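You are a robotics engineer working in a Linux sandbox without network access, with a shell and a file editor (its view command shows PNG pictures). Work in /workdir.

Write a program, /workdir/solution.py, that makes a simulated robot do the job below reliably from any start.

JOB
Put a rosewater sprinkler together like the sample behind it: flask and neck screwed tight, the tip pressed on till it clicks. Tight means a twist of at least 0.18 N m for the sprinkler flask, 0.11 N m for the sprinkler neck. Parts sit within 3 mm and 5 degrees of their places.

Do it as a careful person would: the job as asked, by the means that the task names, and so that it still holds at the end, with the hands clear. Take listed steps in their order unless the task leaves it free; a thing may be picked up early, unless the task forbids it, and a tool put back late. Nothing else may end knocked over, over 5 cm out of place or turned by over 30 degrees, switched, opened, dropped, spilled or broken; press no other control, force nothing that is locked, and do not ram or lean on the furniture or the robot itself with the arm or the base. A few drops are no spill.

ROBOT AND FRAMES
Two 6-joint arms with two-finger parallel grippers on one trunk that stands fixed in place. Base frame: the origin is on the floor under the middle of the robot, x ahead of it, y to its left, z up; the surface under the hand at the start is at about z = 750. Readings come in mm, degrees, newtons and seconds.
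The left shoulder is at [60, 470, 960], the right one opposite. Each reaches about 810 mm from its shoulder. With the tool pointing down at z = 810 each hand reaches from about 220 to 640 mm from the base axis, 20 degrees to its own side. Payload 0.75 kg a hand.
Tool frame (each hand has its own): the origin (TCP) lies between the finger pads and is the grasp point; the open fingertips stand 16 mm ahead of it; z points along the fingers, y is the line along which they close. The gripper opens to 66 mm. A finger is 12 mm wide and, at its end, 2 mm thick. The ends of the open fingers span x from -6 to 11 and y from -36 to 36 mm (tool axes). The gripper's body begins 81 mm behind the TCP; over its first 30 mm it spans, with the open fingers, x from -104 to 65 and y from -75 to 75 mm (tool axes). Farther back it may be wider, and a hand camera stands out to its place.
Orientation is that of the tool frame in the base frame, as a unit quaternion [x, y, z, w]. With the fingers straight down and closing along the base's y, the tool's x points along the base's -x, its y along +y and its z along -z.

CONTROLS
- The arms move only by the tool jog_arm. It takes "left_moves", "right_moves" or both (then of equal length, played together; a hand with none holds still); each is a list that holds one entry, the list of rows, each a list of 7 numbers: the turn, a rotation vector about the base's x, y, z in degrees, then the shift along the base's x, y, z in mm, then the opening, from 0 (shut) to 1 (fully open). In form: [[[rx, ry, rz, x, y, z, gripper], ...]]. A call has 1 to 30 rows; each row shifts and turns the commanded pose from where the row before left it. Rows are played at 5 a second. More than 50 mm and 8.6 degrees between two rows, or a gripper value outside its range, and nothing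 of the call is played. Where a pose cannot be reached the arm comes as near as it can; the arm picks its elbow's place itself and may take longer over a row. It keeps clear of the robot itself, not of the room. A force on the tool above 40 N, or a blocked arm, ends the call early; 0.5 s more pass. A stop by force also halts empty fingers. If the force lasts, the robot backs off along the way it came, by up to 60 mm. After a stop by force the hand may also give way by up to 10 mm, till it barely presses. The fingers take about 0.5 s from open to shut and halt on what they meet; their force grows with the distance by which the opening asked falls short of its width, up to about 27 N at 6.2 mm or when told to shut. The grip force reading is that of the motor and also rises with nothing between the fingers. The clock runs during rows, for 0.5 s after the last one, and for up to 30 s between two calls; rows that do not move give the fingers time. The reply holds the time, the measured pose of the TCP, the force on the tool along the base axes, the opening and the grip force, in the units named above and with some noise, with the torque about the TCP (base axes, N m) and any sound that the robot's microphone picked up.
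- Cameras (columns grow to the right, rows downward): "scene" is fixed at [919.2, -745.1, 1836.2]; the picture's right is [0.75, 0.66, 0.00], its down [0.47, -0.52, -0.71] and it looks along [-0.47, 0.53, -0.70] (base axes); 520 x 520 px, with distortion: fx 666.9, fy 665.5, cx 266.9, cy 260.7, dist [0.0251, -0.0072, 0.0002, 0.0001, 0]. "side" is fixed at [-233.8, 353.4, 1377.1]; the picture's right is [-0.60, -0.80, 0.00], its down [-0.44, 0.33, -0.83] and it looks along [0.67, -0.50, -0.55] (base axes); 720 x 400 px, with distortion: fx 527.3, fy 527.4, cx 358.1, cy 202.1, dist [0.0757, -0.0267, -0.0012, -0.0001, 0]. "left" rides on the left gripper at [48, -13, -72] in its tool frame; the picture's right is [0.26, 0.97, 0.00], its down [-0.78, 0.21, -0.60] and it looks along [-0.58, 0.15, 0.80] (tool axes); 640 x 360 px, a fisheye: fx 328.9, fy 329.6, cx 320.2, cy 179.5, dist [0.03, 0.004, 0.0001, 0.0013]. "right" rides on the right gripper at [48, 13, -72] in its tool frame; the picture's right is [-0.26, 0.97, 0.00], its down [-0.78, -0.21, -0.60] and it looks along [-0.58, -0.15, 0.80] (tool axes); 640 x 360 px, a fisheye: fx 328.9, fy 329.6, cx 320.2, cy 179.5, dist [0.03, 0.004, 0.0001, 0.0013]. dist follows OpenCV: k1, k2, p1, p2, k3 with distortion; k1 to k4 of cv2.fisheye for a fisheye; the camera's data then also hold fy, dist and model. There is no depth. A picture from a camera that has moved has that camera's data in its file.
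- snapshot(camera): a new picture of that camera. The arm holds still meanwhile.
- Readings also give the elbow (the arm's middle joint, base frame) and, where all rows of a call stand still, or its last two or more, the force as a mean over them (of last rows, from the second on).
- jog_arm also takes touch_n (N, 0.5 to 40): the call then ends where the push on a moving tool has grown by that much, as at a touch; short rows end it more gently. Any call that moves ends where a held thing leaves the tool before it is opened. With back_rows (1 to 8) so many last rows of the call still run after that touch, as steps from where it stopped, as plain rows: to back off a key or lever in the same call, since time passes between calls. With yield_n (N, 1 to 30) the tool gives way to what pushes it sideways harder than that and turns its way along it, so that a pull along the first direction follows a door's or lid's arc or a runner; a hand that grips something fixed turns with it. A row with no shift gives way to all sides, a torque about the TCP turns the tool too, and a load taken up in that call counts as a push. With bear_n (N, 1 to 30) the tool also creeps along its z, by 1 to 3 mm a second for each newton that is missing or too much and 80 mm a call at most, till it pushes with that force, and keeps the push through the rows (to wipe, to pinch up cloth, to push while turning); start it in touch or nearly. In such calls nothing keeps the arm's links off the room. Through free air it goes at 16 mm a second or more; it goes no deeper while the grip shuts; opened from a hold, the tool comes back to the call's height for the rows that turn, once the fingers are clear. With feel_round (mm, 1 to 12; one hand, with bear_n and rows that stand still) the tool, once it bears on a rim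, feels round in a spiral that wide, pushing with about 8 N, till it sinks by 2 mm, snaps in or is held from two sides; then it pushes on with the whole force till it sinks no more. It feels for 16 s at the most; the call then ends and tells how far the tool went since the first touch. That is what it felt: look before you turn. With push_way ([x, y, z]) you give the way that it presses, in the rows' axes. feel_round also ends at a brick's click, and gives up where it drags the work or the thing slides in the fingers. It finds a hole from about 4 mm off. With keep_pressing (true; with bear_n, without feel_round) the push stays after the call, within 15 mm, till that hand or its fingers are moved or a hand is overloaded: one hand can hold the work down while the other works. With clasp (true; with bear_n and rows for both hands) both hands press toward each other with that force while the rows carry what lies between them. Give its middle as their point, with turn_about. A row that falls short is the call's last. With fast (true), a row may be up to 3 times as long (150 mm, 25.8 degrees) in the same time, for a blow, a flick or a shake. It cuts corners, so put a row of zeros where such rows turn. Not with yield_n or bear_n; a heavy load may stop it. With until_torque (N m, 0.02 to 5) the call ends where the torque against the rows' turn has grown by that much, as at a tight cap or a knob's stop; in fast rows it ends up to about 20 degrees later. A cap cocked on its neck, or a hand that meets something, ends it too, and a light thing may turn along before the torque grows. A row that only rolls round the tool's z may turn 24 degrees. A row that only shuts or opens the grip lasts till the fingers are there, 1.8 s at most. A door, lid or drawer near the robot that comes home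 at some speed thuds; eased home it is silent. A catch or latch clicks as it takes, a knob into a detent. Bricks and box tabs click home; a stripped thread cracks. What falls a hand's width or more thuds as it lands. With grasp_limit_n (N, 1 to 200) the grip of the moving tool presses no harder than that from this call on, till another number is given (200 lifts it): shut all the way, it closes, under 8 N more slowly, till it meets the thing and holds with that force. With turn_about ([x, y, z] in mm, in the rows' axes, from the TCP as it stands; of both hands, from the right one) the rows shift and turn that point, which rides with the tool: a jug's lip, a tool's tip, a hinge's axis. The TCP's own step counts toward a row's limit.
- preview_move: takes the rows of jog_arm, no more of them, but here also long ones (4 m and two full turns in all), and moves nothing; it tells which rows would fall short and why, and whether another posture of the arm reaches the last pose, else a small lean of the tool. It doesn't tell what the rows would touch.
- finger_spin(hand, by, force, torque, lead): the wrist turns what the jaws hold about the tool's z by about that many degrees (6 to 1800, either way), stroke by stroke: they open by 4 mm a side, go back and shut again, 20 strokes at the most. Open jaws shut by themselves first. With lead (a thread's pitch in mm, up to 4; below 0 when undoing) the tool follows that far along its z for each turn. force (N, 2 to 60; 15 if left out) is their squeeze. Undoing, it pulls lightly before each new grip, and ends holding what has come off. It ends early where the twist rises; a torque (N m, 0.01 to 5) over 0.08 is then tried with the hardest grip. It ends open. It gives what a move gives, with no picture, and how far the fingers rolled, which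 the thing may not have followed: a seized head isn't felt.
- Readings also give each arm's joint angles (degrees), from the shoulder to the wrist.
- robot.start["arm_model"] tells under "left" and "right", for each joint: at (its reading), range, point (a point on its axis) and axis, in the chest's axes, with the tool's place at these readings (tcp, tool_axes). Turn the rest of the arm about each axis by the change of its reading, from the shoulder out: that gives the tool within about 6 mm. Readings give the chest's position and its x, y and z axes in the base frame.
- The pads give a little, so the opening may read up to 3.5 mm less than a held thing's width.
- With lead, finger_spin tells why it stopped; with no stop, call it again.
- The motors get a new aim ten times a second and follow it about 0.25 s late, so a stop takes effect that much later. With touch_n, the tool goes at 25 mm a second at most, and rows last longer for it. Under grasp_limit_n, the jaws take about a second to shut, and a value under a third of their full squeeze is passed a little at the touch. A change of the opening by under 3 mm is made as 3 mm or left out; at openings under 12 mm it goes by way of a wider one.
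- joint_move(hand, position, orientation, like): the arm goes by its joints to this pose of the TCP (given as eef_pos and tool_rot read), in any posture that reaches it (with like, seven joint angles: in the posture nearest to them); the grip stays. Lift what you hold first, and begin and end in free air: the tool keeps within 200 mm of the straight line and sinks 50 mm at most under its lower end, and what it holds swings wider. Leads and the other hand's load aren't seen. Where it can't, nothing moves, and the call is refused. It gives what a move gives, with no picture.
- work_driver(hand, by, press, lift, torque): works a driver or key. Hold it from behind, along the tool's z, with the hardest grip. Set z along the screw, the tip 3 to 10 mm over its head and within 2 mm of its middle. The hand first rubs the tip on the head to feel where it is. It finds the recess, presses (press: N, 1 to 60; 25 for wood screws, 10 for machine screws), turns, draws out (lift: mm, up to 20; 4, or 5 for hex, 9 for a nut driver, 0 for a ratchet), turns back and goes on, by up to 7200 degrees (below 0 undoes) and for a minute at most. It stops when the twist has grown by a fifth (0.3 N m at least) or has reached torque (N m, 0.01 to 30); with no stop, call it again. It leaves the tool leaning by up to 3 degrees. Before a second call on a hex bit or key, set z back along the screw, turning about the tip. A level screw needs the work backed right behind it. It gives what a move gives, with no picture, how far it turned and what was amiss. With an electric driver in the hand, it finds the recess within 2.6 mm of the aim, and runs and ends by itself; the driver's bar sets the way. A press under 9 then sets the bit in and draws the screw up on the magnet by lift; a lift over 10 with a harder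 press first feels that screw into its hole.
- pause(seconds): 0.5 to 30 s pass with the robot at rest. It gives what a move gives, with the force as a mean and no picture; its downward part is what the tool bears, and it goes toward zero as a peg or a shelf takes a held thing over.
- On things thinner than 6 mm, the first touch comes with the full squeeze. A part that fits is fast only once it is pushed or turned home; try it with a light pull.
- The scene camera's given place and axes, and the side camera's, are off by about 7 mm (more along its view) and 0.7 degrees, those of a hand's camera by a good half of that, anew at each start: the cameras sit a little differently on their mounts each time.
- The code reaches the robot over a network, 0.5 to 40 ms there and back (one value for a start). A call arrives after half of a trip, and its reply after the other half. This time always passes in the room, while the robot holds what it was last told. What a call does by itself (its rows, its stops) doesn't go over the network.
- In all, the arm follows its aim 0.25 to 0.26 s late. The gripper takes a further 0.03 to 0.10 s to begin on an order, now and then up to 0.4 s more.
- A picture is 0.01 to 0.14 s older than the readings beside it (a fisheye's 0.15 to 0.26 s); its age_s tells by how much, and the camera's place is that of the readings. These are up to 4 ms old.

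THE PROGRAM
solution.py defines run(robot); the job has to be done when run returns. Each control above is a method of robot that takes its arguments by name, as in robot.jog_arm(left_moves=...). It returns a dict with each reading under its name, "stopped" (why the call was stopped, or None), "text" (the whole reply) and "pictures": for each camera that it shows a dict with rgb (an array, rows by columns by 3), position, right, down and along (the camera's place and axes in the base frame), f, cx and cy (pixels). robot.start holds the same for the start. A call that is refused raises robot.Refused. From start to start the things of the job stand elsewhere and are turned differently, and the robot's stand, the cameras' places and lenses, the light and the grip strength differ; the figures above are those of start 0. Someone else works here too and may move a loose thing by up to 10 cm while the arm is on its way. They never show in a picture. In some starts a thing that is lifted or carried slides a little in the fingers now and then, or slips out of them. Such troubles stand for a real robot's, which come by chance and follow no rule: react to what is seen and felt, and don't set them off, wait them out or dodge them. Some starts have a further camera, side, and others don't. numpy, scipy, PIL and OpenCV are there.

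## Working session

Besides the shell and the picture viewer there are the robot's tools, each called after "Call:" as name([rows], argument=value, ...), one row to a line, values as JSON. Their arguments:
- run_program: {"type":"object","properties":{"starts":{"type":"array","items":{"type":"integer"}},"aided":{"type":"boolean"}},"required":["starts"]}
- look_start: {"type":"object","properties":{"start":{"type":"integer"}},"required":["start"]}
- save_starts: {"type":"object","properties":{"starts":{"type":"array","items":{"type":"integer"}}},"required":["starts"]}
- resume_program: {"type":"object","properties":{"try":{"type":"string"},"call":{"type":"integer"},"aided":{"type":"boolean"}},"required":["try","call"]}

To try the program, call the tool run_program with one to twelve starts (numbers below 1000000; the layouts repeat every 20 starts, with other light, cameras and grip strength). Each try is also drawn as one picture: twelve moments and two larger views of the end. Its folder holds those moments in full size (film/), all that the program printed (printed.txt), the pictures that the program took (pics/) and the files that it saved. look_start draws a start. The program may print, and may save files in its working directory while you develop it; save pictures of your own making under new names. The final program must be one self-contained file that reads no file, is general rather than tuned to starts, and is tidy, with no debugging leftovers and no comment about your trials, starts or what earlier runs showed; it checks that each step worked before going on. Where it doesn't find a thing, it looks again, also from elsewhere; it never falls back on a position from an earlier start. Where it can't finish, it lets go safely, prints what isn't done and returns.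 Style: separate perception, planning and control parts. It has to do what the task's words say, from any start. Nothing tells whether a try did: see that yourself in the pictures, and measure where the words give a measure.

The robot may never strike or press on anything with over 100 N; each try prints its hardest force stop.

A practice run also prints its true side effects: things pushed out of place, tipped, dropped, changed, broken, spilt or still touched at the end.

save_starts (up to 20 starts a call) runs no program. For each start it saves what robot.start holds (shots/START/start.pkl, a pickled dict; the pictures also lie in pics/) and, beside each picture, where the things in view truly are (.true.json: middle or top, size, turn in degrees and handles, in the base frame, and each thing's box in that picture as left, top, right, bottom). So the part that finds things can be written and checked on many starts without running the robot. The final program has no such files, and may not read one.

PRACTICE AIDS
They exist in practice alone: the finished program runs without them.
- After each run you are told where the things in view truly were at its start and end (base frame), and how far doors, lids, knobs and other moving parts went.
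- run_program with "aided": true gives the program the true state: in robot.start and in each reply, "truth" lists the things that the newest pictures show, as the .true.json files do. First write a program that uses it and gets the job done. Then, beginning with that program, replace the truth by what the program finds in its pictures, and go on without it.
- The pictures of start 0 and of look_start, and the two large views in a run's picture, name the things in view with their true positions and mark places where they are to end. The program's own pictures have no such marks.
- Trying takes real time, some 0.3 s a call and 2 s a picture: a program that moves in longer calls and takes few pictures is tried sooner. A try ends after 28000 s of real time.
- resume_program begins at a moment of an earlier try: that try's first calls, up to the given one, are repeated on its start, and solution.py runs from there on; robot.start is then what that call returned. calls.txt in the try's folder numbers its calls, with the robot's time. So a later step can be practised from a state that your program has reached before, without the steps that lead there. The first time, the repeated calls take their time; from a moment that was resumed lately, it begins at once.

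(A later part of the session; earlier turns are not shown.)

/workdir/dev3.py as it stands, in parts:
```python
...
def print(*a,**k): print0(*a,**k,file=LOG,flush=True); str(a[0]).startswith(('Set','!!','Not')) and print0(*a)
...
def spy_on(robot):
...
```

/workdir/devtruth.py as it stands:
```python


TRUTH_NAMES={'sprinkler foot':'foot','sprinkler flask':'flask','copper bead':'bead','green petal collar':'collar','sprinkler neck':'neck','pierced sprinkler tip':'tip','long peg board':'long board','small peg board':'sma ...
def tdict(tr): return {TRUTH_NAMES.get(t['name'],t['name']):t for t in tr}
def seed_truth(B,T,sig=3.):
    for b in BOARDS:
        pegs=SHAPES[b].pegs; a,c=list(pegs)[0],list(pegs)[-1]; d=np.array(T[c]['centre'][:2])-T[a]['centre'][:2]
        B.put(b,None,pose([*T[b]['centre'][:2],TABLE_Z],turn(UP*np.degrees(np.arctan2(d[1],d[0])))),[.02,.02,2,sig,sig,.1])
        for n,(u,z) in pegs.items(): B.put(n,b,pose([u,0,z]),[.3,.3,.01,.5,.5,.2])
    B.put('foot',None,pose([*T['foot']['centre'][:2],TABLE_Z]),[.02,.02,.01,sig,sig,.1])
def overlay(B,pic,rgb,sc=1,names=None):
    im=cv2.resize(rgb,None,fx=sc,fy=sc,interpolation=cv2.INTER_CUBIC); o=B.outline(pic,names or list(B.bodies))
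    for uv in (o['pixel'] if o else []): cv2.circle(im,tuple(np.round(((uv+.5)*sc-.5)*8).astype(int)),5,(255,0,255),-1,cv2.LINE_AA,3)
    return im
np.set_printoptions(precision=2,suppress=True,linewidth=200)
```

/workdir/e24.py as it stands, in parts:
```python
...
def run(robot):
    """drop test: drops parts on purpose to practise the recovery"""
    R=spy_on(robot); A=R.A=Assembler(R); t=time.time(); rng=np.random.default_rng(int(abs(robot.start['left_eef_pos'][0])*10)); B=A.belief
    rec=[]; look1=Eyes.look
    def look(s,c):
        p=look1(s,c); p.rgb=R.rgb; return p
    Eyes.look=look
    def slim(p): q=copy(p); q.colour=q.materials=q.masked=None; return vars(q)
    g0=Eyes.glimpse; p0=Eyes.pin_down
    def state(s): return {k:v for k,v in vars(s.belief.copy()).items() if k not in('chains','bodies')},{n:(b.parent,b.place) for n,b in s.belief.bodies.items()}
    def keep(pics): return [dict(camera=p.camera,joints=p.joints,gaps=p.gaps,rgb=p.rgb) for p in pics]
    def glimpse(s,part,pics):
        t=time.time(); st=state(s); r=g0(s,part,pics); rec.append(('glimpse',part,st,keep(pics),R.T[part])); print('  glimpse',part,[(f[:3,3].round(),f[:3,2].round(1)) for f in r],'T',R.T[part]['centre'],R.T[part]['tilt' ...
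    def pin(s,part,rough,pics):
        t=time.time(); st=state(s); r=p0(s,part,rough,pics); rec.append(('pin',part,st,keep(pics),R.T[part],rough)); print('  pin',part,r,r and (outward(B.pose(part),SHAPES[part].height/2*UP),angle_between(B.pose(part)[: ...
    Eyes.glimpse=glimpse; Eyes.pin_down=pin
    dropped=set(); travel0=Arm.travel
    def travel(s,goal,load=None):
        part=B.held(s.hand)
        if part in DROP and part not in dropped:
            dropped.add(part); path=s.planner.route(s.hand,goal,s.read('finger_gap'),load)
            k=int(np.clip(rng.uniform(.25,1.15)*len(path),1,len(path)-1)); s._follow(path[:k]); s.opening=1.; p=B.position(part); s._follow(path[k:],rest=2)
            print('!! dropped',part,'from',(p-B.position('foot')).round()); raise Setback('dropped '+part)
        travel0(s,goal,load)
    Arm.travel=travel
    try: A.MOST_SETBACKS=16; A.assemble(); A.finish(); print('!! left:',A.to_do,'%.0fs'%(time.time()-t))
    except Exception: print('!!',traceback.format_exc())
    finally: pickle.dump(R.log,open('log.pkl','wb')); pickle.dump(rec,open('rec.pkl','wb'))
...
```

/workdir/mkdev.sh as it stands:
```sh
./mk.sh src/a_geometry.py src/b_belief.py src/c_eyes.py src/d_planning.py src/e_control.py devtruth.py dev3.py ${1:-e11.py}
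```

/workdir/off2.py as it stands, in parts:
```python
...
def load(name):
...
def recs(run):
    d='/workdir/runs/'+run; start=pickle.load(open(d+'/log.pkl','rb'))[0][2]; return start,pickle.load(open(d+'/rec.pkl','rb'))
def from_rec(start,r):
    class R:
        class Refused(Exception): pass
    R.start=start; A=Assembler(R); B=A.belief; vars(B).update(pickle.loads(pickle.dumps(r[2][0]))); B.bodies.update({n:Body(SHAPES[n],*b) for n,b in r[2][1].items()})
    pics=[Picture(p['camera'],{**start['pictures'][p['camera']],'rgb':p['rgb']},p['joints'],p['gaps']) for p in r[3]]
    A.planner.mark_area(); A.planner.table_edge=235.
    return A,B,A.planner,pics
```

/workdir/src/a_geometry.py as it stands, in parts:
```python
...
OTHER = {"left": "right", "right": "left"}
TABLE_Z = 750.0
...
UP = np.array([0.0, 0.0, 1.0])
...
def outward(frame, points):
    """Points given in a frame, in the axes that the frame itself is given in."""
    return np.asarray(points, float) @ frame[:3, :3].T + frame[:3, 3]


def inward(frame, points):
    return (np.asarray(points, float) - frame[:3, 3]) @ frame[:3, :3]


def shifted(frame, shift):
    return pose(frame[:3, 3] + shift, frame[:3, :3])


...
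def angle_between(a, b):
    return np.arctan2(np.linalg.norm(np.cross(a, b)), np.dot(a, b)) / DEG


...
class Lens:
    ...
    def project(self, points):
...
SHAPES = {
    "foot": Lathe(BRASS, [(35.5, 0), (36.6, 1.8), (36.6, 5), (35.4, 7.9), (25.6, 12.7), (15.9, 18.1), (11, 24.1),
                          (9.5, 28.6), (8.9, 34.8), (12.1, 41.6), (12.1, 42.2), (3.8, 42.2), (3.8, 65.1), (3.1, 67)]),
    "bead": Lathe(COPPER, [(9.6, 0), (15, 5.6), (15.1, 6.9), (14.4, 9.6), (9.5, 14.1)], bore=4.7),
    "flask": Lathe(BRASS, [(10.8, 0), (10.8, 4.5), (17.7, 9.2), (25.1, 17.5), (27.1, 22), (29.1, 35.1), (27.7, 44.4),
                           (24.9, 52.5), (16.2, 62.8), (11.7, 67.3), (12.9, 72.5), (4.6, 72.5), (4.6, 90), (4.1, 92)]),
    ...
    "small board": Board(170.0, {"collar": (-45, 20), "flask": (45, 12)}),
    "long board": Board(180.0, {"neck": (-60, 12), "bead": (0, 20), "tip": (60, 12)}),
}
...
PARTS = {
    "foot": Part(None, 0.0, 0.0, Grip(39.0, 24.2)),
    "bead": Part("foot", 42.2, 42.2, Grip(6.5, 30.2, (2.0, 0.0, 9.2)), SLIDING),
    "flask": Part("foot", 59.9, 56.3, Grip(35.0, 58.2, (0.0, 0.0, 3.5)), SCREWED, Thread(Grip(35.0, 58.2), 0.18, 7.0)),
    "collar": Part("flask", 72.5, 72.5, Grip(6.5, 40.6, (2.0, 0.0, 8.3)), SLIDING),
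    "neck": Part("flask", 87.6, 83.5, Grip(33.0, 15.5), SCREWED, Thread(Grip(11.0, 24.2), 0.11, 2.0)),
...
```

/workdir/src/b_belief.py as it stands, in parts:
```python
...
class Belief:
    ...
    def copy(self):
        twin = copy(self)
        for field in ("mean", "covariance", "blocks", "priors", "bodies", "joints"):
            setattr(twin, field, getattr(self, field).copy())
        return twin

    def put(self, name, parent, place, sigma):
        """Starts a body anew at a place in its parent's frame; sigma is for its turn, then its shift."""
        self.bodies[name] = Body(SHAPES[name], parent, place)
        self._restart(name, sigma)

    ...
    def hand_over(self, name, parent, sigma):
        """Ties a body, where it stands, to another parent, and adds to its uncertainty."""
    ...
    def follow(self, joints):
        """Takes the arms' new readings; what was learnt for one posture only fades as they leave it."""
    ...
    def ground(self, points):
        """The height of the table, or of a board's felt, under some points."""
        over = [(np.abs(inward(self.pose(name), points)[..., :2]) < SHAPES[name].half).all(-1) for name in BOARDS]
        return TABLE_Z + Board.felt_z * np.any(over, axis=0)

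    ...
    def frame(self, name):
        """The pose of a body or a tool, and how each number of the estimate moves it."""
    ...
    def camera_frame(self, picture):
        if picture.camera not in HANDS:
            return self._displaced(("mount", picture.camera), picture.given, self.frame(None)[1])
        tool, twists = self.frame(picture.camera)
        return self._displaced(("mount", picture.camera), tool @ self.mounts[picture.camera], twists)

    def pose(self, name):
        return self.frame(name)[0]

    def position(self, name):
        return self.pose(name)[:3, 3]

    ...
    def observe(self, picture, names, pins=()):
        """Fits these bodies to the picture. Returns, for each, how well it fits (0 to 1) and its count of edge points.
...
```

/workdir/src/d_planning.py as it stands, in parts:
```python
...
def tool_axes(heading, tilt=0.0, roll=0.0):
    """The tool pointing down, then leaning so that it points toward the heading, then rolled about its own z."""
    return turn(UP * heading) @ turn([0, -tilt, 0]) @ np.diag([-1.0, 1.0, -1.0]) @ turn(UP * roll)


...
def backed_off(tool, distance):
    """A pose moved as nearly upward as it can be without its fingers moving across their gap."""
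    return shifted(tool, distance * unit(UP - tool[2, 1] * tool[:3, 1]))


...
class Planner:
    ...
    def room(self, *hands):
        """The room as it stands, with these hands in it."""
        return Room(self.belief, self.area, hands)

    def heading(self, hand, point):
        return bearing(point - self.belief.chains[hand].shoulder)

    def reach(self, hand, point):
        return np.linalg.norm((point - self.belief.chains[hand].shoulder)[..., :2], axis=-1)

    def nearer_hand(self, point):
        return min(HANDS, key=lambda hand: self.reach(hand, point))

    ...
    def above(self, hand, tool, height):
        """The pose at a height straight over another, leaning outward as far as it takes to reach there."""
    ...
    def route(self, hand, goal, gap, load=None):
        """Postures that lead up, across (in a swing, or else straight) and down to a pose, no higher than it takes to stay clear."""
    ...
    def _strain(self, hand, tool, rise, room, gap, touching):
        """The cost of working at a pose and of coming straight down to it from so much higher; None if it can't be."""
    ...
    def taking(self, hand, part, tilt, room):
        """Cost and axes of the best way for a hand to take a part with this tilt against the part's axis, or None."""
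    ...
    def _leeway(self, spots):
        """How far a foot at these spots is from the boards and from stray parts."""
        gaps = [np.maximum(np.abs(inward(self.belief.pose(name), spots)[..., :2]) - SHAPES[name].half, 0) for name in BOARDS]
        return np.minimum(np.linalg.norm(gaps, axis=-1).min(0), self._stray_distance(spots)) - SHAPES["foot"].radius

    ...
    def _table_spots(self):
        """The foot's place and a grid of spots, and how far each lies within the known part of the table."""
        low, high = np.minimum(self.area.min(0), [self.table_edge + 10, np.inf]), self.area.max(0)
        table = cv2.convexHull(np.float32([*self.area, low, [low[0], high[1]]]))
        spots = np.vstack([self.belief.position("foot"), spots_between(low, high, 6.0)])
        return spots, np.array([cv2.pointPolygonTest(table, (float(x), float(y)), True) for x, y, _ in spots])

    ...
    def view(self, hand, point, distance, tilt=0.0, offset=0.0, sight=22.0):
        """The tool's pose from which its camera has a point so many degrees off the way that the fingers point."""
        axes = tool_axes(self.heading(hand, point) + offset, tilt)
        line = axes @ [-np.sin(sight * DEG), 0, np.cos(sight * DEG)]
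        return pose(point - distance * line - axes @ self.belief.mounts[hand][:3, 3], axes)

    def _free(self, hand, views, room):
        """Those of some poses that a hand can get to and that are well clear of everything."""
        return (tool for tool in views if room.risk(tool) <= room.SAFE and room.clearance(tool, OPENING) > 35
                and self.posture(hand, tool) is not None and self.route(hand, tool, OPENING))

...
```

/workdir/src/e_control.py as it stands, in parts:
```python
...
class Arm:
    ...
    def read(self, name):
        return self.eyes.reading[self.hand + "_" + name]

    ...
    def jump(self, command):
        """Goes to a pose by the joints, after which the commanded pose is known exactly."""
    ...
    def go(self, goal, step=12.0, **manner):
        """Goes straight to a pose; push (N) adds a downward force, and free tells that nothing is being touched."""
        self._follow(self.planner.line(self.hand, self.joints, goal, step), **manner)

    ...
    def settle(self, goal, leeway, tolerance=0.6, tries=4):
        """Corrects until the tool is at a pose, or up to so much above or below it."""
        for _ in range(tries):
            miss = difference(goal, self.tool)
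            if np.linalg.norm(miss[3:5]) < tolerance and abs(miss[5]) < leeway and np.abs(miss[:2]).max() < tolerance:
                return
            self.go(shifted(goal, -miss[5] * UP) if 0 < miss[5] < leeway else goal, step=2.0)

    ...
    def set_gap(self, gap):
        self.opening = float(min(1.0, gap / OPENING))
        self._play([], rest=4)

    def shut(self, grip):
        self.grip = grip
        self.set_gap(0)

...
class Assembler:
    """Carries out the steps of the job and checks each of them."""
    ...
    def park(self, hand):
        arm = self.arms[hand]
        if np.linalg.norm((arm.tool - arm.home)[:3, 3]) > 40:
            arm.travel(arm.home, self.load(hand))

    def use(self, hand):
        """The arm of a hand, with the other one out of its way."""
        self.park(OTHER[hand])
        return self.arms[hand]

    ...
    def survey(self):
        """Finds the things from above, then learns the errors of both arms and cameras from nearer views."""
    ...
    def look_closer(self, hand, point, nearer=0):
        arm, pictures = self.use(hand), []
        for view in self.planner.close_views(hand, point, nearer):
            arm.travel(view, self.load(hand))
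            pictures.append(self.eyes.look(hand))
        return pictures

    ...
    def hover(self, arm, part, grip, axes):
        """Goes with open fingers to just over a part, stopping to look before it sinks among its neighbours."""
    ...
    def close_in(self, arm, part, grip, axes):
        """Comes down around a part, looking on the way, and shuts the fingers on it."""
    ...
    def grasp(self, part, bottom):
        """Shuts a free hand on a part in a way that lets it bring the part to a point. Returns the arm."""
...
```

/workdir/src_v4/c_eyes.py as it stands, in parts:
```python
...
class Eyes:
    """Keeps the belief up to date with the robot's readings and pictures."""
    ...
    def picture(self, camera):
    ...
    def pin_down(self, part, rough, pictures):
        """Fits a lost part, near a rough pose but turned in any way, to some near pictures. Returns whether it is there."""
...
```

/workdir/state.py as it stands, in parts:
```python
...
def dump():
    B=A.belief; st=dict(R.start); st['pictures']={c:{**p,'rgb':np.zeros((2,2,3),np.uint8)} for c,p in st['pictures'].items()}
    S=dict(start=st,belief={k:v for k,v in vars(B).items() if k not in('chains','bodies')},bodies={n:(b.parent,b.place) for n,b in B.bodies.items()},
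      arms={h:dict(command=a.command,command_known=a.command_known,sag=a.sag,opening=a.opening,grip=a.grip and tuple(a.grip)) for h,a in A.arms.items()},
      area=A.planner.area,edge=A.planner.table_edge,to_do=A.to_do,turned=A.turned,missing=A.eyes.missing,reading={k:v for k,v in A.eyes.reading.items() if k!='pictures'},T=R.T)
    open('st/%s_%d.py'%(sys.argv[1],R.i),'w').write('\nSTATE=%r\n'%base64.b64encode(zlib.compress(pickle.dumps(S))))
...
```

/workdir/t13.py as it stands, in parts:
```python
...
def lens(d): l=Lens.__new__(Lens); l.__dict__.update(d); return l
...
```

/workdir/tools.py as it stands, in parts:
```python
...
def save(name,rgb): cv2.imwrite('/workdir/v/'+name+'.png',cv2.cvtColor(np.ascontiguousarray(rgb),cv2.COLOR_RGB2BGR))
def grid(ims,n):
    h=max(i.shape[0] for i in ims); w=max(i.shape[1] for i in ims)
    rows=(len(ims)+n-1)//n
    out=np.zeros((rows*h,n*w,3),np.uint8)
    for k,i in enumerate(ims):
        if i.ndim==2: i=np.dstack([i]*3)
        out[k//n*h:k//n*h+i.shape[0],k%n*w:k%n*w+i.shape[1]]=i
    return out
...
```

```bash
cd /workdir && cp -r src src_v5 && cat > e25.py <<'E'
def run(robot):
    """data: lets the tip fall from a small height in random ways and pictures it from near by"""
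    R=spy_on(robot); A=R.A=Assembler(R); rng=np.random.default_rng(int(abs(robot.start['left_eef_pos'][0])*10)); B=A.belief; P=A.planner; E=A.eyes
    rec=[]; look1=Eyes.look
    def look(s,c):
        p=look1(s,c); p.rgb=R.rgb; return p
    Eyes.look=look
    def state(): return {k:v for k,v in vars(B.copy()).items() if k not in('chains','bodies')},{n:(b.parent,b.place) for n,b in B.bodies.items()}
    def keep(pics): return [dict(camera=p.camera,joints=p.joints,gaps=p.gaps,rgb=p.rgb) for p in pics]
    try:
        for arm in A.arms.values(): arm.jump(arm.home)
        A.survey()
        off=outward(B.pose('tip'),14*UP)-R.T['tip']['centre']; off[2]=0
        A.see=lambda cams,*n: [E.look(c) for c in cams]
        g=PARTS['tip'].carry
        for cyc in range(6):
            hand=P.nearer_hand(B.position('tip')); arm=A.use(hand); room=P.room()
            opts=[o for o in (P.taking(hand,'tip',t,room) for t in (0,20,-20,32,-32)) if o]
            if not opts: print('!! no taking'); break
            axes=opts[rng.integers(len(opts))][1]
            arm.set_gap(52); gp=P.grasp(g,'tip',axes)
            if cyc==0: A.hover(arm,'tip',g,axes); A.close_in(arm,'tip',g,axes)
            else:
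                arm.travel(P.above(hand,backed_off(gp,30),gp[2,3]+50)); arm.go(backed_off(gp,20)); arm.settle(gp,1.2); arm.shut(g)
            print('!! gap',arm.read('finger_gap'))
            B.hand_over('tip',hand,A.IN_HAND); arm.go(shifted(arm.tool,40*UP),step=5,free=False,rest=1)
            spots,inside=P._table_spots(); free=P._leeway(spots)+36.6
            ok=(inside>40)&(free>25)&(P.reach(hand,spots)<560)&(np.linalg.norm(spots-B.position('foot'),axis=1)>75)
            if cyc%3==2:
                b=B.pose('long board'); cand=[outward(b,[60,rng.uniform(-25,25),11.4]),outward(b,[45,rng.uniform(-25,25),11.4])]
            else: cand=[]
            cand+=list(rng.permutation(spots[ok]))[:60]; goal=None
            for s in cand:
                for _ in range(6):
                    ax=tool_axes(P.heading(hand,s)+rng.uniform(-100,100),rng.choice([-35,-25,0,25,35]))
                    t=pose(s+(14+rng.uniform(6,14))*UP-ax@g.seat,ax)
                    if P._strain(hand,t,40,P.room(),52,('tip',)) is not None and P.route(hand,shifted(t,40*UP),28,A.load(hand)): goal=t; break
                if goal is not None: break
            if goal is None: print('!! no spot'); break
            arm.travel(shifted(goal,40*UP),A.load(hand)); arm.go(goal,step=6,rest=1); arm.set_gap(60)
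            B.put('tip',None,pose([*B.position('tip')[:2],TABLE_Z]),E.ASTRAY); arm.go(shifted(arm.tool,45*UP),rest=2); robot.pause(seconds=4); del B.bodies['tip']
            A.park(hand); E.picture('scene'); E.picture(hand); T=R.T['tip']; print('!! T',T['centre'],T['tilt'])
            if T['centre'][2]<740: break
            mid=np.array(T['centre'])+off+rng.normal(0,2,3)*[1,1,0]; rough=pose(mid-14*UP); hand=P.nearer_hand(mid); arm=A.use(hand)
            B.put('tip',None,rough,E.ASTRAY)
            pics=A.look_closer(hand,mid,75); n=len(pics); tags=[]; room=P.room(OTHER[hand])
            for tilt,offset in ((15,70),(15,0),(15,-70),(-15,0)):
                for d in range(130,260,15):
                    v=next(P._free(hand,[P.view(hand,mid,d,tilt,offset)],room),None)
                    if v is not None: arm.travel(v); pics.append(E.look(hand)); tags.append((d,tilt,offset)); break
            del B.bodies['tip']; T=R.T['tip']
            rec.append(('near','tip',state(),keep(pics),T,rough,n,tags))
            r=E.pin_down('tip',rough,pics[n:]); print('!! pin',r,r and angle_between(B.pose('tip')[:3,2],UP),'T',T['tilt'],tags)
            if not r: break
            c=outward(B.pose('tip'),16*UP); B.put('tip',None,pose(c-16.7*UP),E.ON_GROUND)
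    except Exception: print('!!',traceback.format_exc())
    finally: pickle.dump(R.log,open('log.pkl','wb')); pickle.dump(rec,open('rec.pkl','wb'))
E
./mkdev.sh e25.py
```

```text
(no output)
```

Call:
run_program(starts=[7,8,9,10,11,12], aided=true)

```text
start 7: the program ran to its end; ended at 734 s after 251 calls; force stops 0; side effects: none; picture: runs/057_start7/film.png
truly, at the start (base frame, mm): sprinkler foot middle [410.0, 49.0, 783.0], turned 68.0 degrees; copper bead middle [347.0, -108.0, 777.0], turned 93.0 degrees; green petal collar middle [324.0, 192.0, 775.0], turned 98.0 degrees; sprinkler flask middle [312.0, 281.0, 808.0], turned 98.0 degrees; sprinkler neck middle [350.0, -168.0, 811.0], turned 93.0 degrees; pierced sprinkler tip middle [344.0, -48.0, 776.0], turned 93.0 degrees; long peg board middle [347.0, -108.0, 764.0], turned -87.0 degrees; small peg board middle [318.0, 237.0, 764.0], turned -82.0 degrees; sample sprinkler middle [518.0, 255.0, 879.0], turned 94.0 degrees; water jug middle [350.0, -400.0, 855.0], turned -70.0 degrees; sample sign middle [547.0, 79.0, 769.0], turned -111.0 degrees
truly, at the end (base frame, mm): sprinkler foot middle [410.0, 49.0, 783.0], turned 68.0 degrees; copper bead middle [347.0, -109.0, 777.0], turned 94.0 degrees; green petal collar middle [324.0, 192.0, 775.0], turned 98.0 degrees; sprinkler flask middle [312.0, 281.0, 808.0], turned 98.0 degrees; sprinkler neck middle [350.0, -169.0, 811.0], turned 94.0 degrees; pierced sprinkler tip middle [329.0, -48.0, 777.0], turned -93.0 degrees; long peg board middle [347.0, -109.0, 764.0], turned -87.0 degrees; sample sign middle [547.0, 79.0, 769.0], turned -111.0 degrees; small peg board middle [318.0, 237.0, 764.0], turned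 -82.0 degrees; water jug middle [350.0, -400.0, 855.0], turned -70.0 degrees; sample sprinkler middle [518.0, 255.0, 879.0], turned 94.0 degrees; white paper wrapper middle [671.0, 222.0, 751.0], its own corners [[675.0, 197.0, 750.0], [694.0, 233.0, 750.0], [667.0, 247.0, 750.0], [649.0, 212.0, 750.0]], 100% lying open
!! gap 26.1
!! T [318.0, 11.0, 764.0] 0
!! pin True 0.0 T 0 [(175, 15, 70), (145, 15, 0), (145, 15, -70), (160, -15, 0)]
!! gap 26.1
!! T [333.0, 52.0, 764.0] 0
!! pin True 0.0 T 0 [(175, 15, 70), (145, 15, 0), (205, 15, -70), (175, -15, 0)]
!! gap 26.1
!! T [363.0, -79.0, 775.0] 66
!! pin True 62.29184405639488 T 66 [(250, 15, 0), (175, 15, -70), (235, -15, 0)]
!! gap 29.4
!! T [329.0, 12.0, 763.0] 66
!! pin True 65.4192769021186 T 66 [(175, 15, 70), (160, 15, 0), (220, 15, -70)]
!! gap 25.7
!! T [314.0, 62.0, 764.0] 158
!! pin True 158.23296109539558 T 158 [(175, 15, 70), (145, 15, 0), (190, 15, -70), (160, -15, 0)]
!! gap 25.7
!! T [329.0, -48.0, 777.0] 140
!! pin True 140.20252785664334 T 140 [(145, 15, 70), (235, 15, 0), (160, 15, -70), (145, -15, 0)]

start 8: the program ran to its end; ended at 313 s after 109 calls; force stops 0; side effects: none; picture: runs/057_start8/film.png
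truly, at the start (base frame, mm): sprinkler foot middle [569.0, 9.0, 783.0], turned 86.0 degrees; copper bead middle [518.0, -178.0, 777.0], turned 128.0 degrees; green petal collar middle [447.0, 102.0, 775.0], turned 95.0 degrees; sprinkler flask middle [440.0, 192.0, 808.0], turned 95.0 degrees; sprinkler neck middle [555.0, -225.0, 811.0], turned 128.0 degrees; pierced sprinkler tip middle [480.0, -131.0, 776.0], turned 128.0 degrees; small peg board middle [443.0, 147.0, 764.0], turned -85.0 degrees; long peg board middle [518.0, -178.0, 764.0], turned -52.0 degrees; water jug middle [500.0, -450.0, 855.0], turned -70.0 degrees; sample sign middle [676.0, 41.0, 769.0], turned -82.0 degrees; sample sprinkler middle [736.0, 165.0, 879.0], turned 76.0 degrees
truly, at the end (base frame, mm): sprinkler foot middle [569.0, 9.0, 783.0], turned 86.0 degrees; copper bead middle [518.0, -178.0, 777.0], turned 128.0 degrees; green petal collar middle [447.0, 102.0, 775.0], turned 95.0 degrees; sprinkler flask middle [440.0, 192.0, 808.0], turned 95.0 degrees; sprinkler neck middle [555.0, -225.0, 811.0], turned 128.0 degrees; pierced sprinkler tip middle [500.0, -50.0, 764.0], turned -141.0 degrees; long peg board middle [518.0, -178.0, 764.0], turned -52.0 degrees; small peg board middle [443.0, 147.0, 764.0], turned -85.0 degrees; sample sign middle [676.0, 41.0, 769.0], turned -82.0 degrees; water jug middle [500.0, -450.0, 855.0], turned -70.0 degrees; sample sprinkler middle [736.0, 165.0, 879.0], turned 76.0 degrees
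!! gap 25.9
!! T [401.0, -78.0, 764.0] 180
!! pin True 179.82902507638963 T 180 [(145, 15, 70), (145, 15, 0), (145, 15, -70), (145, -15, 0)]
!! gap 25.9
!! T [415.0, -60.0, 764.0] 180
!! pin False False T 180 [(145, 15, 70), (145, 15, 0), (145, 15, -70)]

start 9: the program ran to its end; ended at 748 s after 249 calls; force stops 0; side effects: none; picture: runs/057_start9/film.png
truly, at the start (base frame, mm): sprinkler foot middle [402.0, 141.0, 783.0], turned 70.0 degrees; copper bead middle [401.0, -61.0, 777.0], turned 81.0 degrees; green petal collar middle [391.0, 270.0, 775.0], turned 92.0 degrees; sprinkler flask middle [389.0, 360.0, 808.0], turned 92.0 degrees; sprinkler neck middle [391.0, -120.0, 811.0], turned 81.0 degrees; pierced sprinkler tip middle [410.0, -1.0, 776.0], turned 81.0 degrees; long peg board middle [401.0, -61.0, 764.0], turned -99.0 degrees; water jug middle [350.0, -300.0, 855.0], turned -70.0 degrees; sample sprinkler middle [573.0, 327.0, 879.0], turned 113.0 degrees; small peg board middle [390.0, 315.0, 764.0], turned -88.0 degrees; sample sign middle [526.0, 193.0, 769.0], turned -104.0 degrees; red and green broom middle [715.0, 29.0, 774.0], turned 16.0 degrees; white paper wrapper middle [671.0, 322.0, 751.0], its own corners [[675.0, 297.0, 750.0], [694.0, 333.0, 750.0], [667.0, 347.0, 750.0], [649.0, 312.0, 750.0]], 100% lying open; black oil bottle middle [563.0, 616.0, 772.0], turned 58.0 degrees; lid middle [521.0, 643.0, 772.0], turned 58.0 degrees
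truly, at the end (base frame, mm): sprinkler foot middle [402.0, 141.0, 783.0], turned 70.0 degrees; copper bead middle [401.0, -61.0, 777.0], turned 81.0 degrees; green petal collar middle [391.0, 270.0, 775.0], turned 92.0 degrees; sprinkler flask middle [389.0, 360.0, 808.0], turned 92.0 degrees; sprinkler neck middle [391.0, -120.0, 811.0], turned 81.0 degrees; pierced sprinkler tip middle [342.0, 12.0, 764.0], turned 50.0 degrees; long peg board middle [401.0, -61.0, 764.0], turned -99.0 degrees; sample sign middle [526.0, 193.0, 769.0], turned -104.0 degrees; water jug middle [350.0, -300.0, 855.0], turned -70.0 degrees; small peg board middle [390.0, 315.0, 764.0], turned -88.0 degrees; sample sprinkler middle [573.0, 327.0, 879.0], turned 113.0 degrees; white paper wrapper middle [671.0, 322.0, 751.0], its own corners [[675.0, 297.0, 750.0], [694.0, 333.0, 750.0], [667.0, 347.0, 750.0], [649.0, 312.0, 750.0]], 100% lying open
!! gap 26.0
!! T [262.0, 41.0, 764.0] 180
!! pin True 179.95825007337555 T 180 [(250, 15, 70), (250, 15, 0), (145, 15, -70), (160, -15, 0)]
!! gap 26.0
!! T [275.0, 94.0, 763.0] 66
!! pin True 61.22890671127582 T 66 [(250, 15, 70), (220, 15, 0), (145, 15, -70), (145, -15, 0)]
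!! gap 29.0
!! T [387.0, 2.0, 775.0] 66
!! pin True 64.08802203455696 T 66 [(145, 15, 70), (145, 15, 0)]
!! gap 29.2
!! T [315.0, -15.0, 764.0] 180
!! pin True 23.305425288073792 T 180 [(190, 15, 70), (175, 15, 0), (175, 15, -70), (145, -15, 0)]
!! gap 26.0
!! T [287.0, -24.0, 764.0] 158
!! pin True 158.09763875615295 T 158 [(145, 15, 70), (205, 15, 0), (250, 15, -70), (145, -15, 0)]
!! gap 26.2
!! T [342.0, 12.0, 764.0] 180
!! pin True 179.31472924218198 T 180 [(145, 15, 70), (145, 15, 0), (160, 15, -70)]

start 10: the program ran to its end; ended at 361 s after 117 calls; force stops 0; side effects: none; picture: runs/057_start10/film.png
truly, at the start (base frame, mm): sprinkler foot middle [452.0, 0.0, 783.0], turned 108.0 degrees; copper bead middle [398.0, -214.0, 777.0], turned 104.0 degrees; green petal collar middle [387.0, 123.0, 775.0], turned 106.0 degrees; sprinkler flask middle [362.0, 209.0, 808.0], turned 106.0 degrees; sprinkler neck middle [413.0, -272.0, 811.0], turned 104.0 degrees; pierced sprinkler tip middle [383.0, -156.0, 776.0], turned 104.0 degrees; small peg board middle [375.0, 166.0, 764.0], turned -74.0 degrees; sample sprinkler middle [539.0, 208.0, 879.0], turned 57.0 degrees; long peg board middle [398.0, -214.0, 764.0], turned -76.0 degrees; water jug middle [400.0, -450.0, 855.0], turned -70.0 degrees; sample sign middle [608.0, -13.0, 769.0], turned -78.0 degrees
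truly, at the end (base frame, mm): sprinkler foot middle [452.0, 0.0, 783.0], turned 108.0 degrees; copper bead middle [398.0, -214.0, 777.0], turned 104.0 degrees; green petal collar middle [387.0, 123.0, 775.0], turned 106.0 degrees; sprinkler flask middle [362.0, 209.0, 808.0], turned 106.0 degrees; sprinkler neck middle [413.0, -272.0, 811.0], turned 104.0 degrees; pierced sprinkler tip middle [407.0, 38.0, 763.0], turned 39.0 degrees; small peg board middle [375.0, 166.0, 764.0], turned -74.0 degrees; long peg board middle [398.0, -214.0, 764.0], turned -76.0 degrees; sample sign middle [608.0, -13.0, 769.0], turned -78.0 degrees; sample sprinkler middle [539.0, 208.0, 879.0], turned 57.0 degrees; water jug middle [400.0, -450.0, 855.0], turned -70.0 degrees
!! gap 26.2
!! T [322.0, -114.0, 763.0] 76
!! pin True 76.11734357739583 T 76 [(145, 15, 70), (145, 15, 0), (175, 15, -70), (160, -15, 0)]
!! gap 29.7
!! T [299.0, 10.0, 763.0] 66
!! pin True 65.45695248346613 T 66 [(175, 15, 70), (145, 15, 0), (145, 15, -70), (145, -15, 0)]
!! gap 26.7
!! Traceback (most recent call last):
  File "solution.py", line 2204, in run
    B.hand_over('tip',hand,A.IN_HAND); arm.go(shifted(arm.tool,40*UP),step=5,free=False,rest=1)
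                                       ~~~~~~^^^^^^^^^^^^^^^^^^^^^^^^^^^^^^^^^^^^^^^^^^^^^^^^^^
  File "solution.py", line 1600, in go
    self._follow(self.planner.line(self.hand, self.joints, goal, step), **manner)
    ~~~~~~~~~~~~^^^^^^^^^^^^^^^^^^^^^^^^^^^^^^^^^^^^^^^^^^^^^^^^^^^^^^^^^^^^^^^^^
  File "solution.py", line 1593, in _follow
    raise Setback(f"the {self.hand} arm was stopped: {stopped}")
<run_path>.Setback: the left arm was stopped: stopped in row 10 (left hand): the held thing left the tool; the commanded pose is now the measured one

start 11: the program ran to its end; ended at 649 s after 223 calls; force stops 0; side effects: none; picture: runs/057_start11/film.png
truly, at the start (base frame, mm): sprinkler foot middle [465.0, 100.0, 783.0], turned 82.0 degrees; copper bead middle [422.0, -73.0, 777.0], turned 76.0 degrees; green petal collar middle [411.0, 231.0, 775.0], turned 99.0 degrees; sprinkler flask middle [397.0, 320.0, 808.0], turned 99.0 degrees; sprinkler neck middle [408.0, -131.0, 811.0], turned 76.0 degrees; pierced sprinkler tip middle [436.0, -14.0, 776.0], turned 76.0 degrees; small peg board middle [404.0, 276.0, 764.0], turned -81.0 degrees; sample sign middle [526.0, 301.0, 769.0], turned -53.0 degrees; water jug middle [450.0, -300.0, 855.0], turned -70.0 degrees; long peg board middle [422.0, -73.0, 764.0], turned -104.0 degrees; sample sprinkler middle [735.0, 232.0, 879.0], turned 127.0 degrees; white paper wrapper middle [771.0, 322.0, 751.0], its own corners [[775.0, 297.0, 750.0], [794.0, 332.0, 750.0], [767.0, 347.0, 750.0], [749.0, 311.0, 750.0]], 100% lying open; red and green broom middle [815.0, 29.0, 774.0], turned 16.0 degrees
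truly, at the end (base frame, mm): sprinkler foot middle [465.0, 100.0, 783.0], turned 82.0 degrees; copper bead middle [422.0, -73.0, 777.0], turned 76.0 degrees; green petal collar middle [411.0, 231.0, 775.0], turned 99.0 degrees; sprinkler flask middle [397.0, 320.0, 808.0], turned 99.0 degrees; sprinkler neck middle [408.0, -131.0, 811.0], turned 76.0 degrees; pierced sprinkler tip middle [421.0, -10.0, 776.0], turned -43.0 degrees; long peg board middle [422.0, -73.0, 764.0], turned -104.0 degrees; water jug middle [450.0, -300.0, 855.0], turned -70.0 degrees; small peg board middle [404.0, 276.0, 764.0], turned -81.0 degrees; sample sign middle [526.0, 301.0, 769.0], turned -53.0 degrees; sample sprinkler middle [735.0, 232.0, 879.0], turned 127.0 degrees
!! gap 26.2
!! T [356.0, -32.0, 763.0] 76
!! pin True 73.43665508558432 T 76 [(220, 15, 0), (145, 15, -70)]
!! gap 25.9
!! T [343.0, -15.0, 763.0] 76
!! pin True 74.45069906056277 T 76 [(190, 15, 70), (190, 15, 0), (145, 15, -70)]
!! gap 29.3
!! T [450.0, -33.0, 775.0] 76
!! pin True 63.83131549788943 T 76 [(250, 15, 0), (175, 15, -70)]
!! gap 27.1
!! T [368.0, -15.0, 764.0] 158
!! pin True 157.60401957691332 T 158 [(190, 15, 70), (235, 15, 0), (145, 15, -70)]
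!! gap 26.2
!! T [363.0, -12.0, 764.0] 180
!! pin True 179.11811962917582 T 180 [(190, 15, 70), (220, 15, 0), (145, 15, -70)]
!! gap 25.9
!! T [421.0, -10.0, 776.0] 158
!! pin True 157.96218594408543 T 158 [(175, 15, 0), (145, 15, -70)]

start 12: the program ran to its end; ended at 286 s after 106 calls; force stops 0; side effects: none; picture: runs/057_start12/film.png
truly, at the start (base frame, mm): sprinkler foot middle [447.0, 109.0, 783.0], turned 72.0 degrees; copper bead middle [399.0, -76.0, 777.0], turned 102.0 degrees; green petal collar middle [331.0, 132.0, 775.0], turned 93.0 degrees; sprinkler flask middle [326.0, 222.0, 808.0], turned 93.0 degrees; sprinkler neck middle [411.0, -135.0, 811.0], turned 102.0 degrees; pierced sprinkler tip middle [386.0, -18.0, 776.0], turned 102.0 degrees; long peg board middle [399.0, -76.0, 764.0], turned -78.0 degrees; water jug middle [400.0, -300.0, 855.0], turned -70.0 degrees; small peg board middle [328.0, 177.0, 764.0], turned -87.0 degrees; sample sign middle [472.0, 297.0, 769.0], turned -65.0 degrees; sample sprinkler middle [636.0, 330.0, 879.0], turned 123.0 degrees
truly, at the end (base frame, mm): sprinkler foot middle [447.0, 109.0, 783.0], turned 72.0 degrees; copper bead middle [399.0, -77.0, 777.0], turned 102.0 degrees; green petal collar middle [331.0, 132.0, 775.0], turned 93.0 degrees; sprinkler flask middle [326.0, 222.0, 808.0], turned 93.0 degrees; sprinkler neck middle [411.0, -135.0, 811.0], turned 102.0 degrees; pierced sprinkler tip middle [332.0, -141.0, 765.0], turned 28.0 degrees; long peg board middle [399.0, -77.0, 764.0], turned -78.0 degrees; water jug middle [400.0, -300.0, 855.0], turned -70.0 degrees; small peg board middle [328.0, 177.0, 764.0], turned -87.0 degrees; sample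 sign middle [472.0, 297.0, 769.0], turned -65.0 degrees
!! gap 25.9
!! T [322.0, -117.0, 763.0] 76
!! pin True 72.02491180932883 T 76 [(175, 15, -70), (220, -15, 0)]
!! gap 29.3
!! T [328.0, -74.0, 763.0] 66
!! pin True 64.89879164485534 T 66 [(175, 15, -70), (205, -15, 0)]
!! gap 29.3
!! Traceback (most recent call last):
  File "solution.py", line 2204, in run
    B.hand_over('tip',hand,A.IN_HAND); arm.go(shifted(arm.tool,40*UP),step=5,free=False,rest=1)
                                       ~~~~~~^^^^^^^^^^^^^^^^^^^^^^^^^^^^^^^^^^^^^^^^^^^^^^^^^^
  File "solution.py", line 1600, in go
    self._follow(self.planner.line(self.hand, self.joints, goal, step), **manner)
    ~~~~~~~~~~~~^^^^^^^^^^^^^^^^^^^^^^^^^^^^^^^^^^^^^^^^^^^^^^^^^^^^^^^^^^^^^^^^^
  File "solution.py", line 1593, in _follow
    raise Setback(f"the {self.hand} arm was stopped: {stopped}")
<run_path>.Setback: the right arm was stopped: stopped in row 10 (right hand): the held thing left the tool; the commanded pose is now the measured one
```

```bash
cd /workdir && export OMP_NUM_THREADS=1 && cat tools.py | head -40 && cat > t40.py <<'E'
from off2 import *
from tools import save,grid
import sys
ims=[]
for run,k in (('057_start8',1),('057_start9',3),('057_start7',0),('057_start7',4),('057_start7',3),('057_start10',0)):
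    st,rec=recs(run); r=rec[k]; A,B,P,pics=from_rec(st,r); row=[]
    for p,raw in list(zip(pics,r[3]))[r[6]:]:
        T=B.copy(); T.follow(p.joints); T.observe(p,list(T.bodies)); cam=T.camera_frame(p)[0]; uv=p.lens.project(inward(cam,r[5][:3,3]+14*UP))
        row.append(cv2.resize(cv2.getRectSubPix(raw['rgb'],(100,100),tuple(map(float,uv))),None,fx=2.4,fy=2.4,interpolation=cv2.INTER_CUBIC))
    ims+=row+[row[0]*0]*(4-len(row))
save('a',grid(ims,4))
E
python t40.py
```

```text
import pickle, json, glob, numpy as np, cv2
def load(s): return pickle.load(open(f'/workdir/shots/{s}/start.pkl','rb'))
def truth(s):
    th={}
    for f in glob.glob(f'/workdir/shots/{s}/pics/*.true.json'):
        for t in json.load(open(f))['things']: th[t['name']]=t
    return th
def boxes(s,cam):
    return {t['name']:t.get('box') for t in json.load(open(f'/workdir/shots/{s}/pics/000_{cam}.true.json'))['things']}
def save(name,rgb): cv2.imwrite('/workdir/v/'+name+'.png',cv2.cvtColor(np.ascontiguousarray(rgb),cv2.COLOR_RGB2BGR))
def grid(ims,n):
    h=max(i.shape[0] for i in ims); w=max(i.shape[1] for i in ims)
    rows=(len(ims)+n-1)//n
    out=np.zeros((rows*h,n*w,3),np.uint8)
    for k,i in enumerate(ims):
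        if i.ndim==2: i=np.dstack([i]*3)
        out[k//n*h:k//n*h+i.shape[0],k%n*w:k%n*w+i.shape[1]]=i
    return out
def plot(series,w=900,h=150):
    im=np.full((h,w,3),255,np.uint8); lo=min(np.min(s) for s in series); hi=max(np.max(s) for s in series)+1e-9
    for s,col in zip(series,[(255,0,0),(0,0,255),(0,150,0),(0,0,0),(200,120,0),(150,0,150)]):
        P=np.c_[np.linspace(40,w-1,len(s)),(hi-np.array(s))/(hi-lo)*(h-10)+5].astype(np.int32); cv2.polylines(im,[P],False,col,1,cv2.LINE_AA)
    cv2.putText(im,'%.2f'%hi,(0,12),0,.4,(0,0,0)); cv2.putText(im,'%.2f'%lo,(0,h-3),0,.4,(0,0,0)); im[-1]=0
    return im
```

View /workdir/v/a.png

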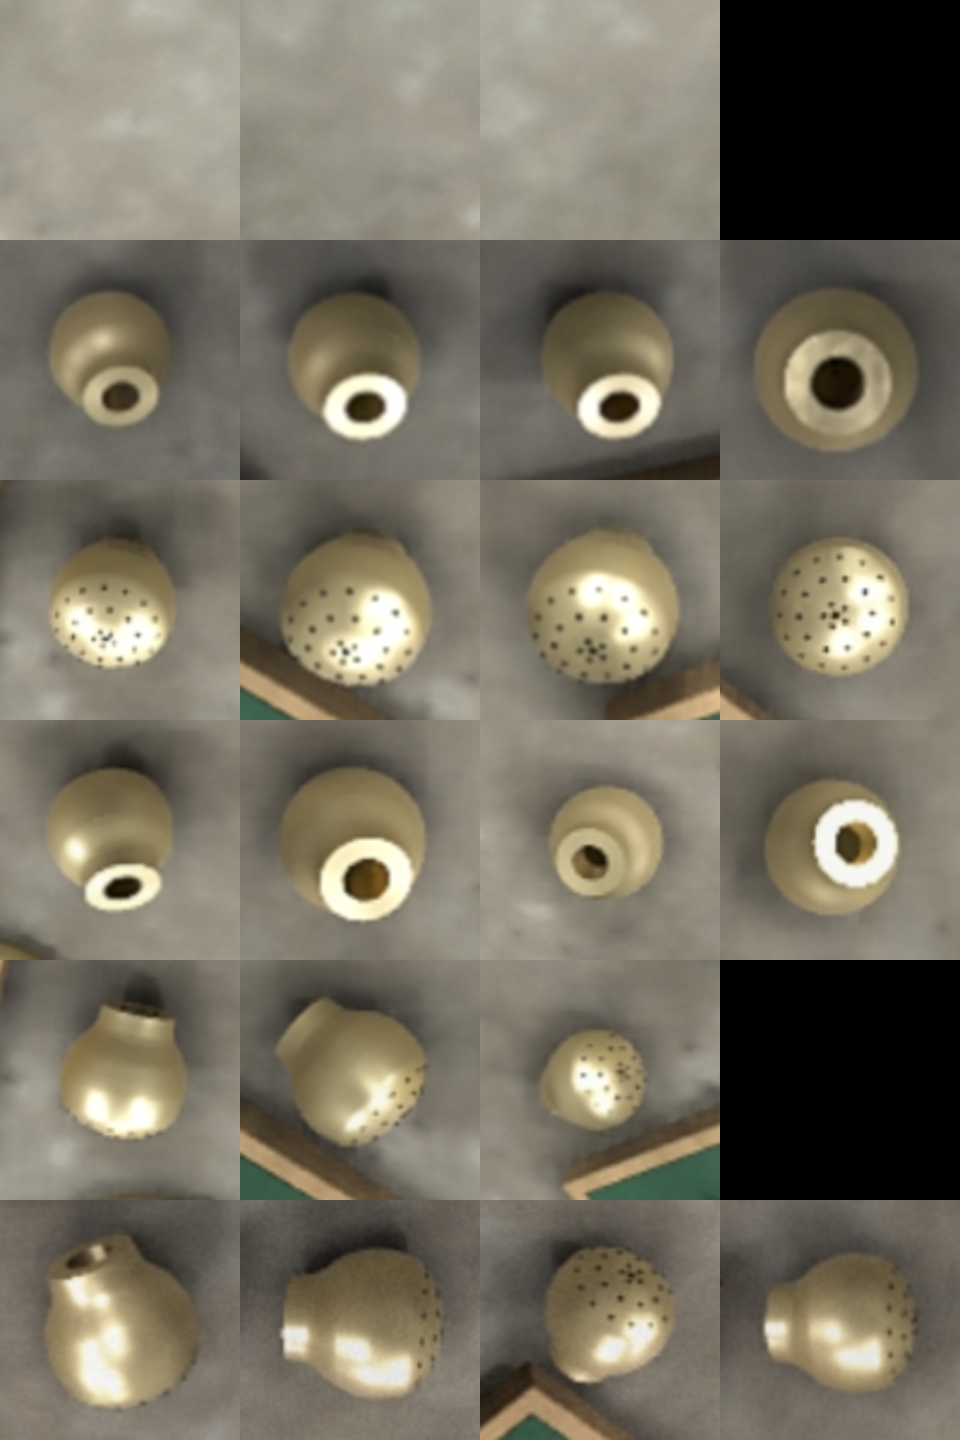

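```bash
cd /workdir && export OMP_NUM_THREADS=1 && cat > t41.py <<'E'
from off2 import *
import sys,time
t0=Eyes._trial
def tr(s,part,frame,pics):
    sc,f=t0(s,part,frame,pics); low=outward(f,SHAPES[part].rings.reshape(-1,3))[:,2].min()-s.belief.ground(f[:3,3])
    out.append('%3.0f>%3.0f %.3f %+.0f'%(angle_between(frame[:3,2],UP),angle_between(f[:3,2],UP),sc,low)); return sc,f
Eyes._trial=tr
for s in (7,8,9,10,11,12):
    st,rec=recs('057_start%d'%s)
    for k,r in enumerate(rec):
        A,B,P,pics=from_rec(st,r); out=[]; t=time.time()
        ok=A.eyes.pin_down('tip',r[5],pics[r[6]:] if sys.argv[1]=='near' else pics[:r[6]])
        print(s,k,'T%3d'%r[4]['tilt'],'%3.0f'%angle_between(B.pose('tip')[:3,2],UP) if ok else '---','%.0fs'%(time.time()-t),' | '.join(out))
E
python t41.py near
```

```text
7 0 T  0   0 15s   0>  2 0.340 -1 |  45> 35 0.287 -2 |  45> 34 0.279 -2 | 135>130 0.169 +1 |  67> 64 0.184 +2 |  45> 34 0.290 -2
7 1 T  0   0 13s   0>  2 0.372 -1 |  45> 36 0.326 -2 |  90> 74 0.208 +2 |  45> 36 0.323 -2 |  67> 74 0.112 +2 | 135>139 0.092 -1
7 2 T 66  62 11s  67> 62 0.149 +0 | 112>112 0.098 -0 | 112>110 0.082 -1 |  67> 69 0.062 +1 | 112>109 0.092 -1 | 112>111 0.046 -1
7 3 T 66  65 11s  90> 85 0.292 -1 |  22> 31 0.281 -4 |  22> 17 0.274 -5 |  45> 35 0.214 -5 |  67> 65 0.398 -0 |  67> 63 0.105 +3
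7 4 T158 158 14s  22> 19 0.374 -6 |  45> 39 0.346 -6 | 157>158 0.376 -1 |  22> 15 0.318 -6 |  45> 42 0.312 -6 |  22> 19 0.341 -6
7 5 T140 140 17s 135>140 0.217 +1 | 112>111 0.085 +2 |  67> 67 0.093 +2 |  45> 41 0.064 -1 |  45> 43 0.097 -2 |  45> 46 0.085 +1
8 0 T180 180 14s  22> 18 0.333 -7 | 157>180 0.358 -0 | 157>162 0.255 -1 |  22>  6 0.304 -6 |  45> 36 0.080 -2 |  45> 40 0.266 -7
8 1 T180 --- 1s 
9 0 T180 180 13s  22> 20 0.270 -7 |  22> 19 0.238 -7 |  45> 38 0.224 -7 |  22> 16 0.226 -7 |  45> 39 0.142 -3 | 157>180 0.307 -0
9 1 T 66  61 13s  67> 61 0.325 -1 |  22> 24 0.230 -6 |  45> 38 0.151 -6 |  45> 50 0.231 -3 | 112>109 0.190 -2 | 112>110 0.174 -2
9 2 T 66  64 10s  67> 64 0.300 +0 |  45> 45 0.186 -4 |  45> 49 0.223 -3 |  90> 83 0.100 +0 |   0>  7 0.172 -4 |  90> 90 0.180 -1
9 3 T180  23 14s  22> 23 0.291 -7 |  45> 36 0.252 -6 |  45> 38 0.257 -7 | 157>168 0.265 -1 | 157>167 0.261 -1 |  22> 19 0.252 -7
9 4 T158 158 13s   0>  6 0.323 -5 |  45> 36 0.316 -6 | 157>158 0.332 -0 |  45> 33 0.284 -6 | 157>162 0.239 -0 |  45> 31 0.234 -6
9 5 T180 179 13s  22> 18 0.245 -7 | 157>179 0.333 -0 |  22> 14 0.189 -7 |  22> 24 0.204 -7 |  45> 37 0.197 -6 | 157>140 0.159 -3
10 0 T 76  76 16s  90> 76 0.390 -1 |  67> 76 0.388 -0 |  45> 45 0.123 -3 |  45> 37 0.172 -5 |  22> 15 0.207 -5 |  45> 46 0.245 -3
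10 1 T 66  65 17s  67> 65 0.352 -0 |  22> 25 0.171 -6 |  45> 38 0.141 -5 |  67> 75 0.113 -0 |  22> 17 0.133 -6 | 112>107 0.149 -1
11 0 T 76  73 9s  22> 21 0.261 -6 |  67> 73 0.393 -0 |  67> 61 0.217 -3 | 135>133 0.249 -1 | 112>113 0.256 -2 | 135>139 0.195 -1
11 1 T 76  74 12s  22> 19 0.232 -5 |  67> 74 0.343 -0 |  45> 34 0.236 -5 | 112>109 0.197 -2 |  22> 17 0.136 -6 | 112>102 0.236 -2
11 2 T 76  64 8s  90> 83 0.092 -0 |  45> 41 0.091 -4 | 112>111 0.056 -2 | 112>117 0.041 -3 |  67> 64 0.106 -1 |  45> 38 0.042 -3
11 3 T158 158 13s 157>158 0.382 -0 |   0>  4 0.292 -5 |  90>102 0.139 -3 |  45> 44 0.233 -5 | 157>158 0.382 -0 | 112>111 0.223 -2
11 4 T180 179 12s   0>  7 0.324 -6 | 157>179 0.373 +0 |  45> 46 0.232 -6 |  45> 43 0.261 -6 | 157>166 0.274 -1 |  45> 41 0.130 -2
11 5 T158 158 9s 157>158 0.285 +0 |  45> 42 0.256 -5 |  90> 93 0.162 +1 | 135>150 0.180 -0 |  45> 43 0.187 -4 | 157>158 0.284 +0
12 0 T 76  72 7s  67> 72 0.417 +0 |  90> 82 0.403 -0 |  22> 16 0.259 -4 |  22> 24 0.299 -5 |  45> 38 0.266 -4 | 112>109 0.312 -0
12 1 T 66  65 8s  90> 73 0.344 +0 |  22> 21 0.298 -6 |  22> 22 0.255 -6 |  67> 65 0.384 -0 |  90> 88 0.179 -0 | 112>116 0.149 -1
```

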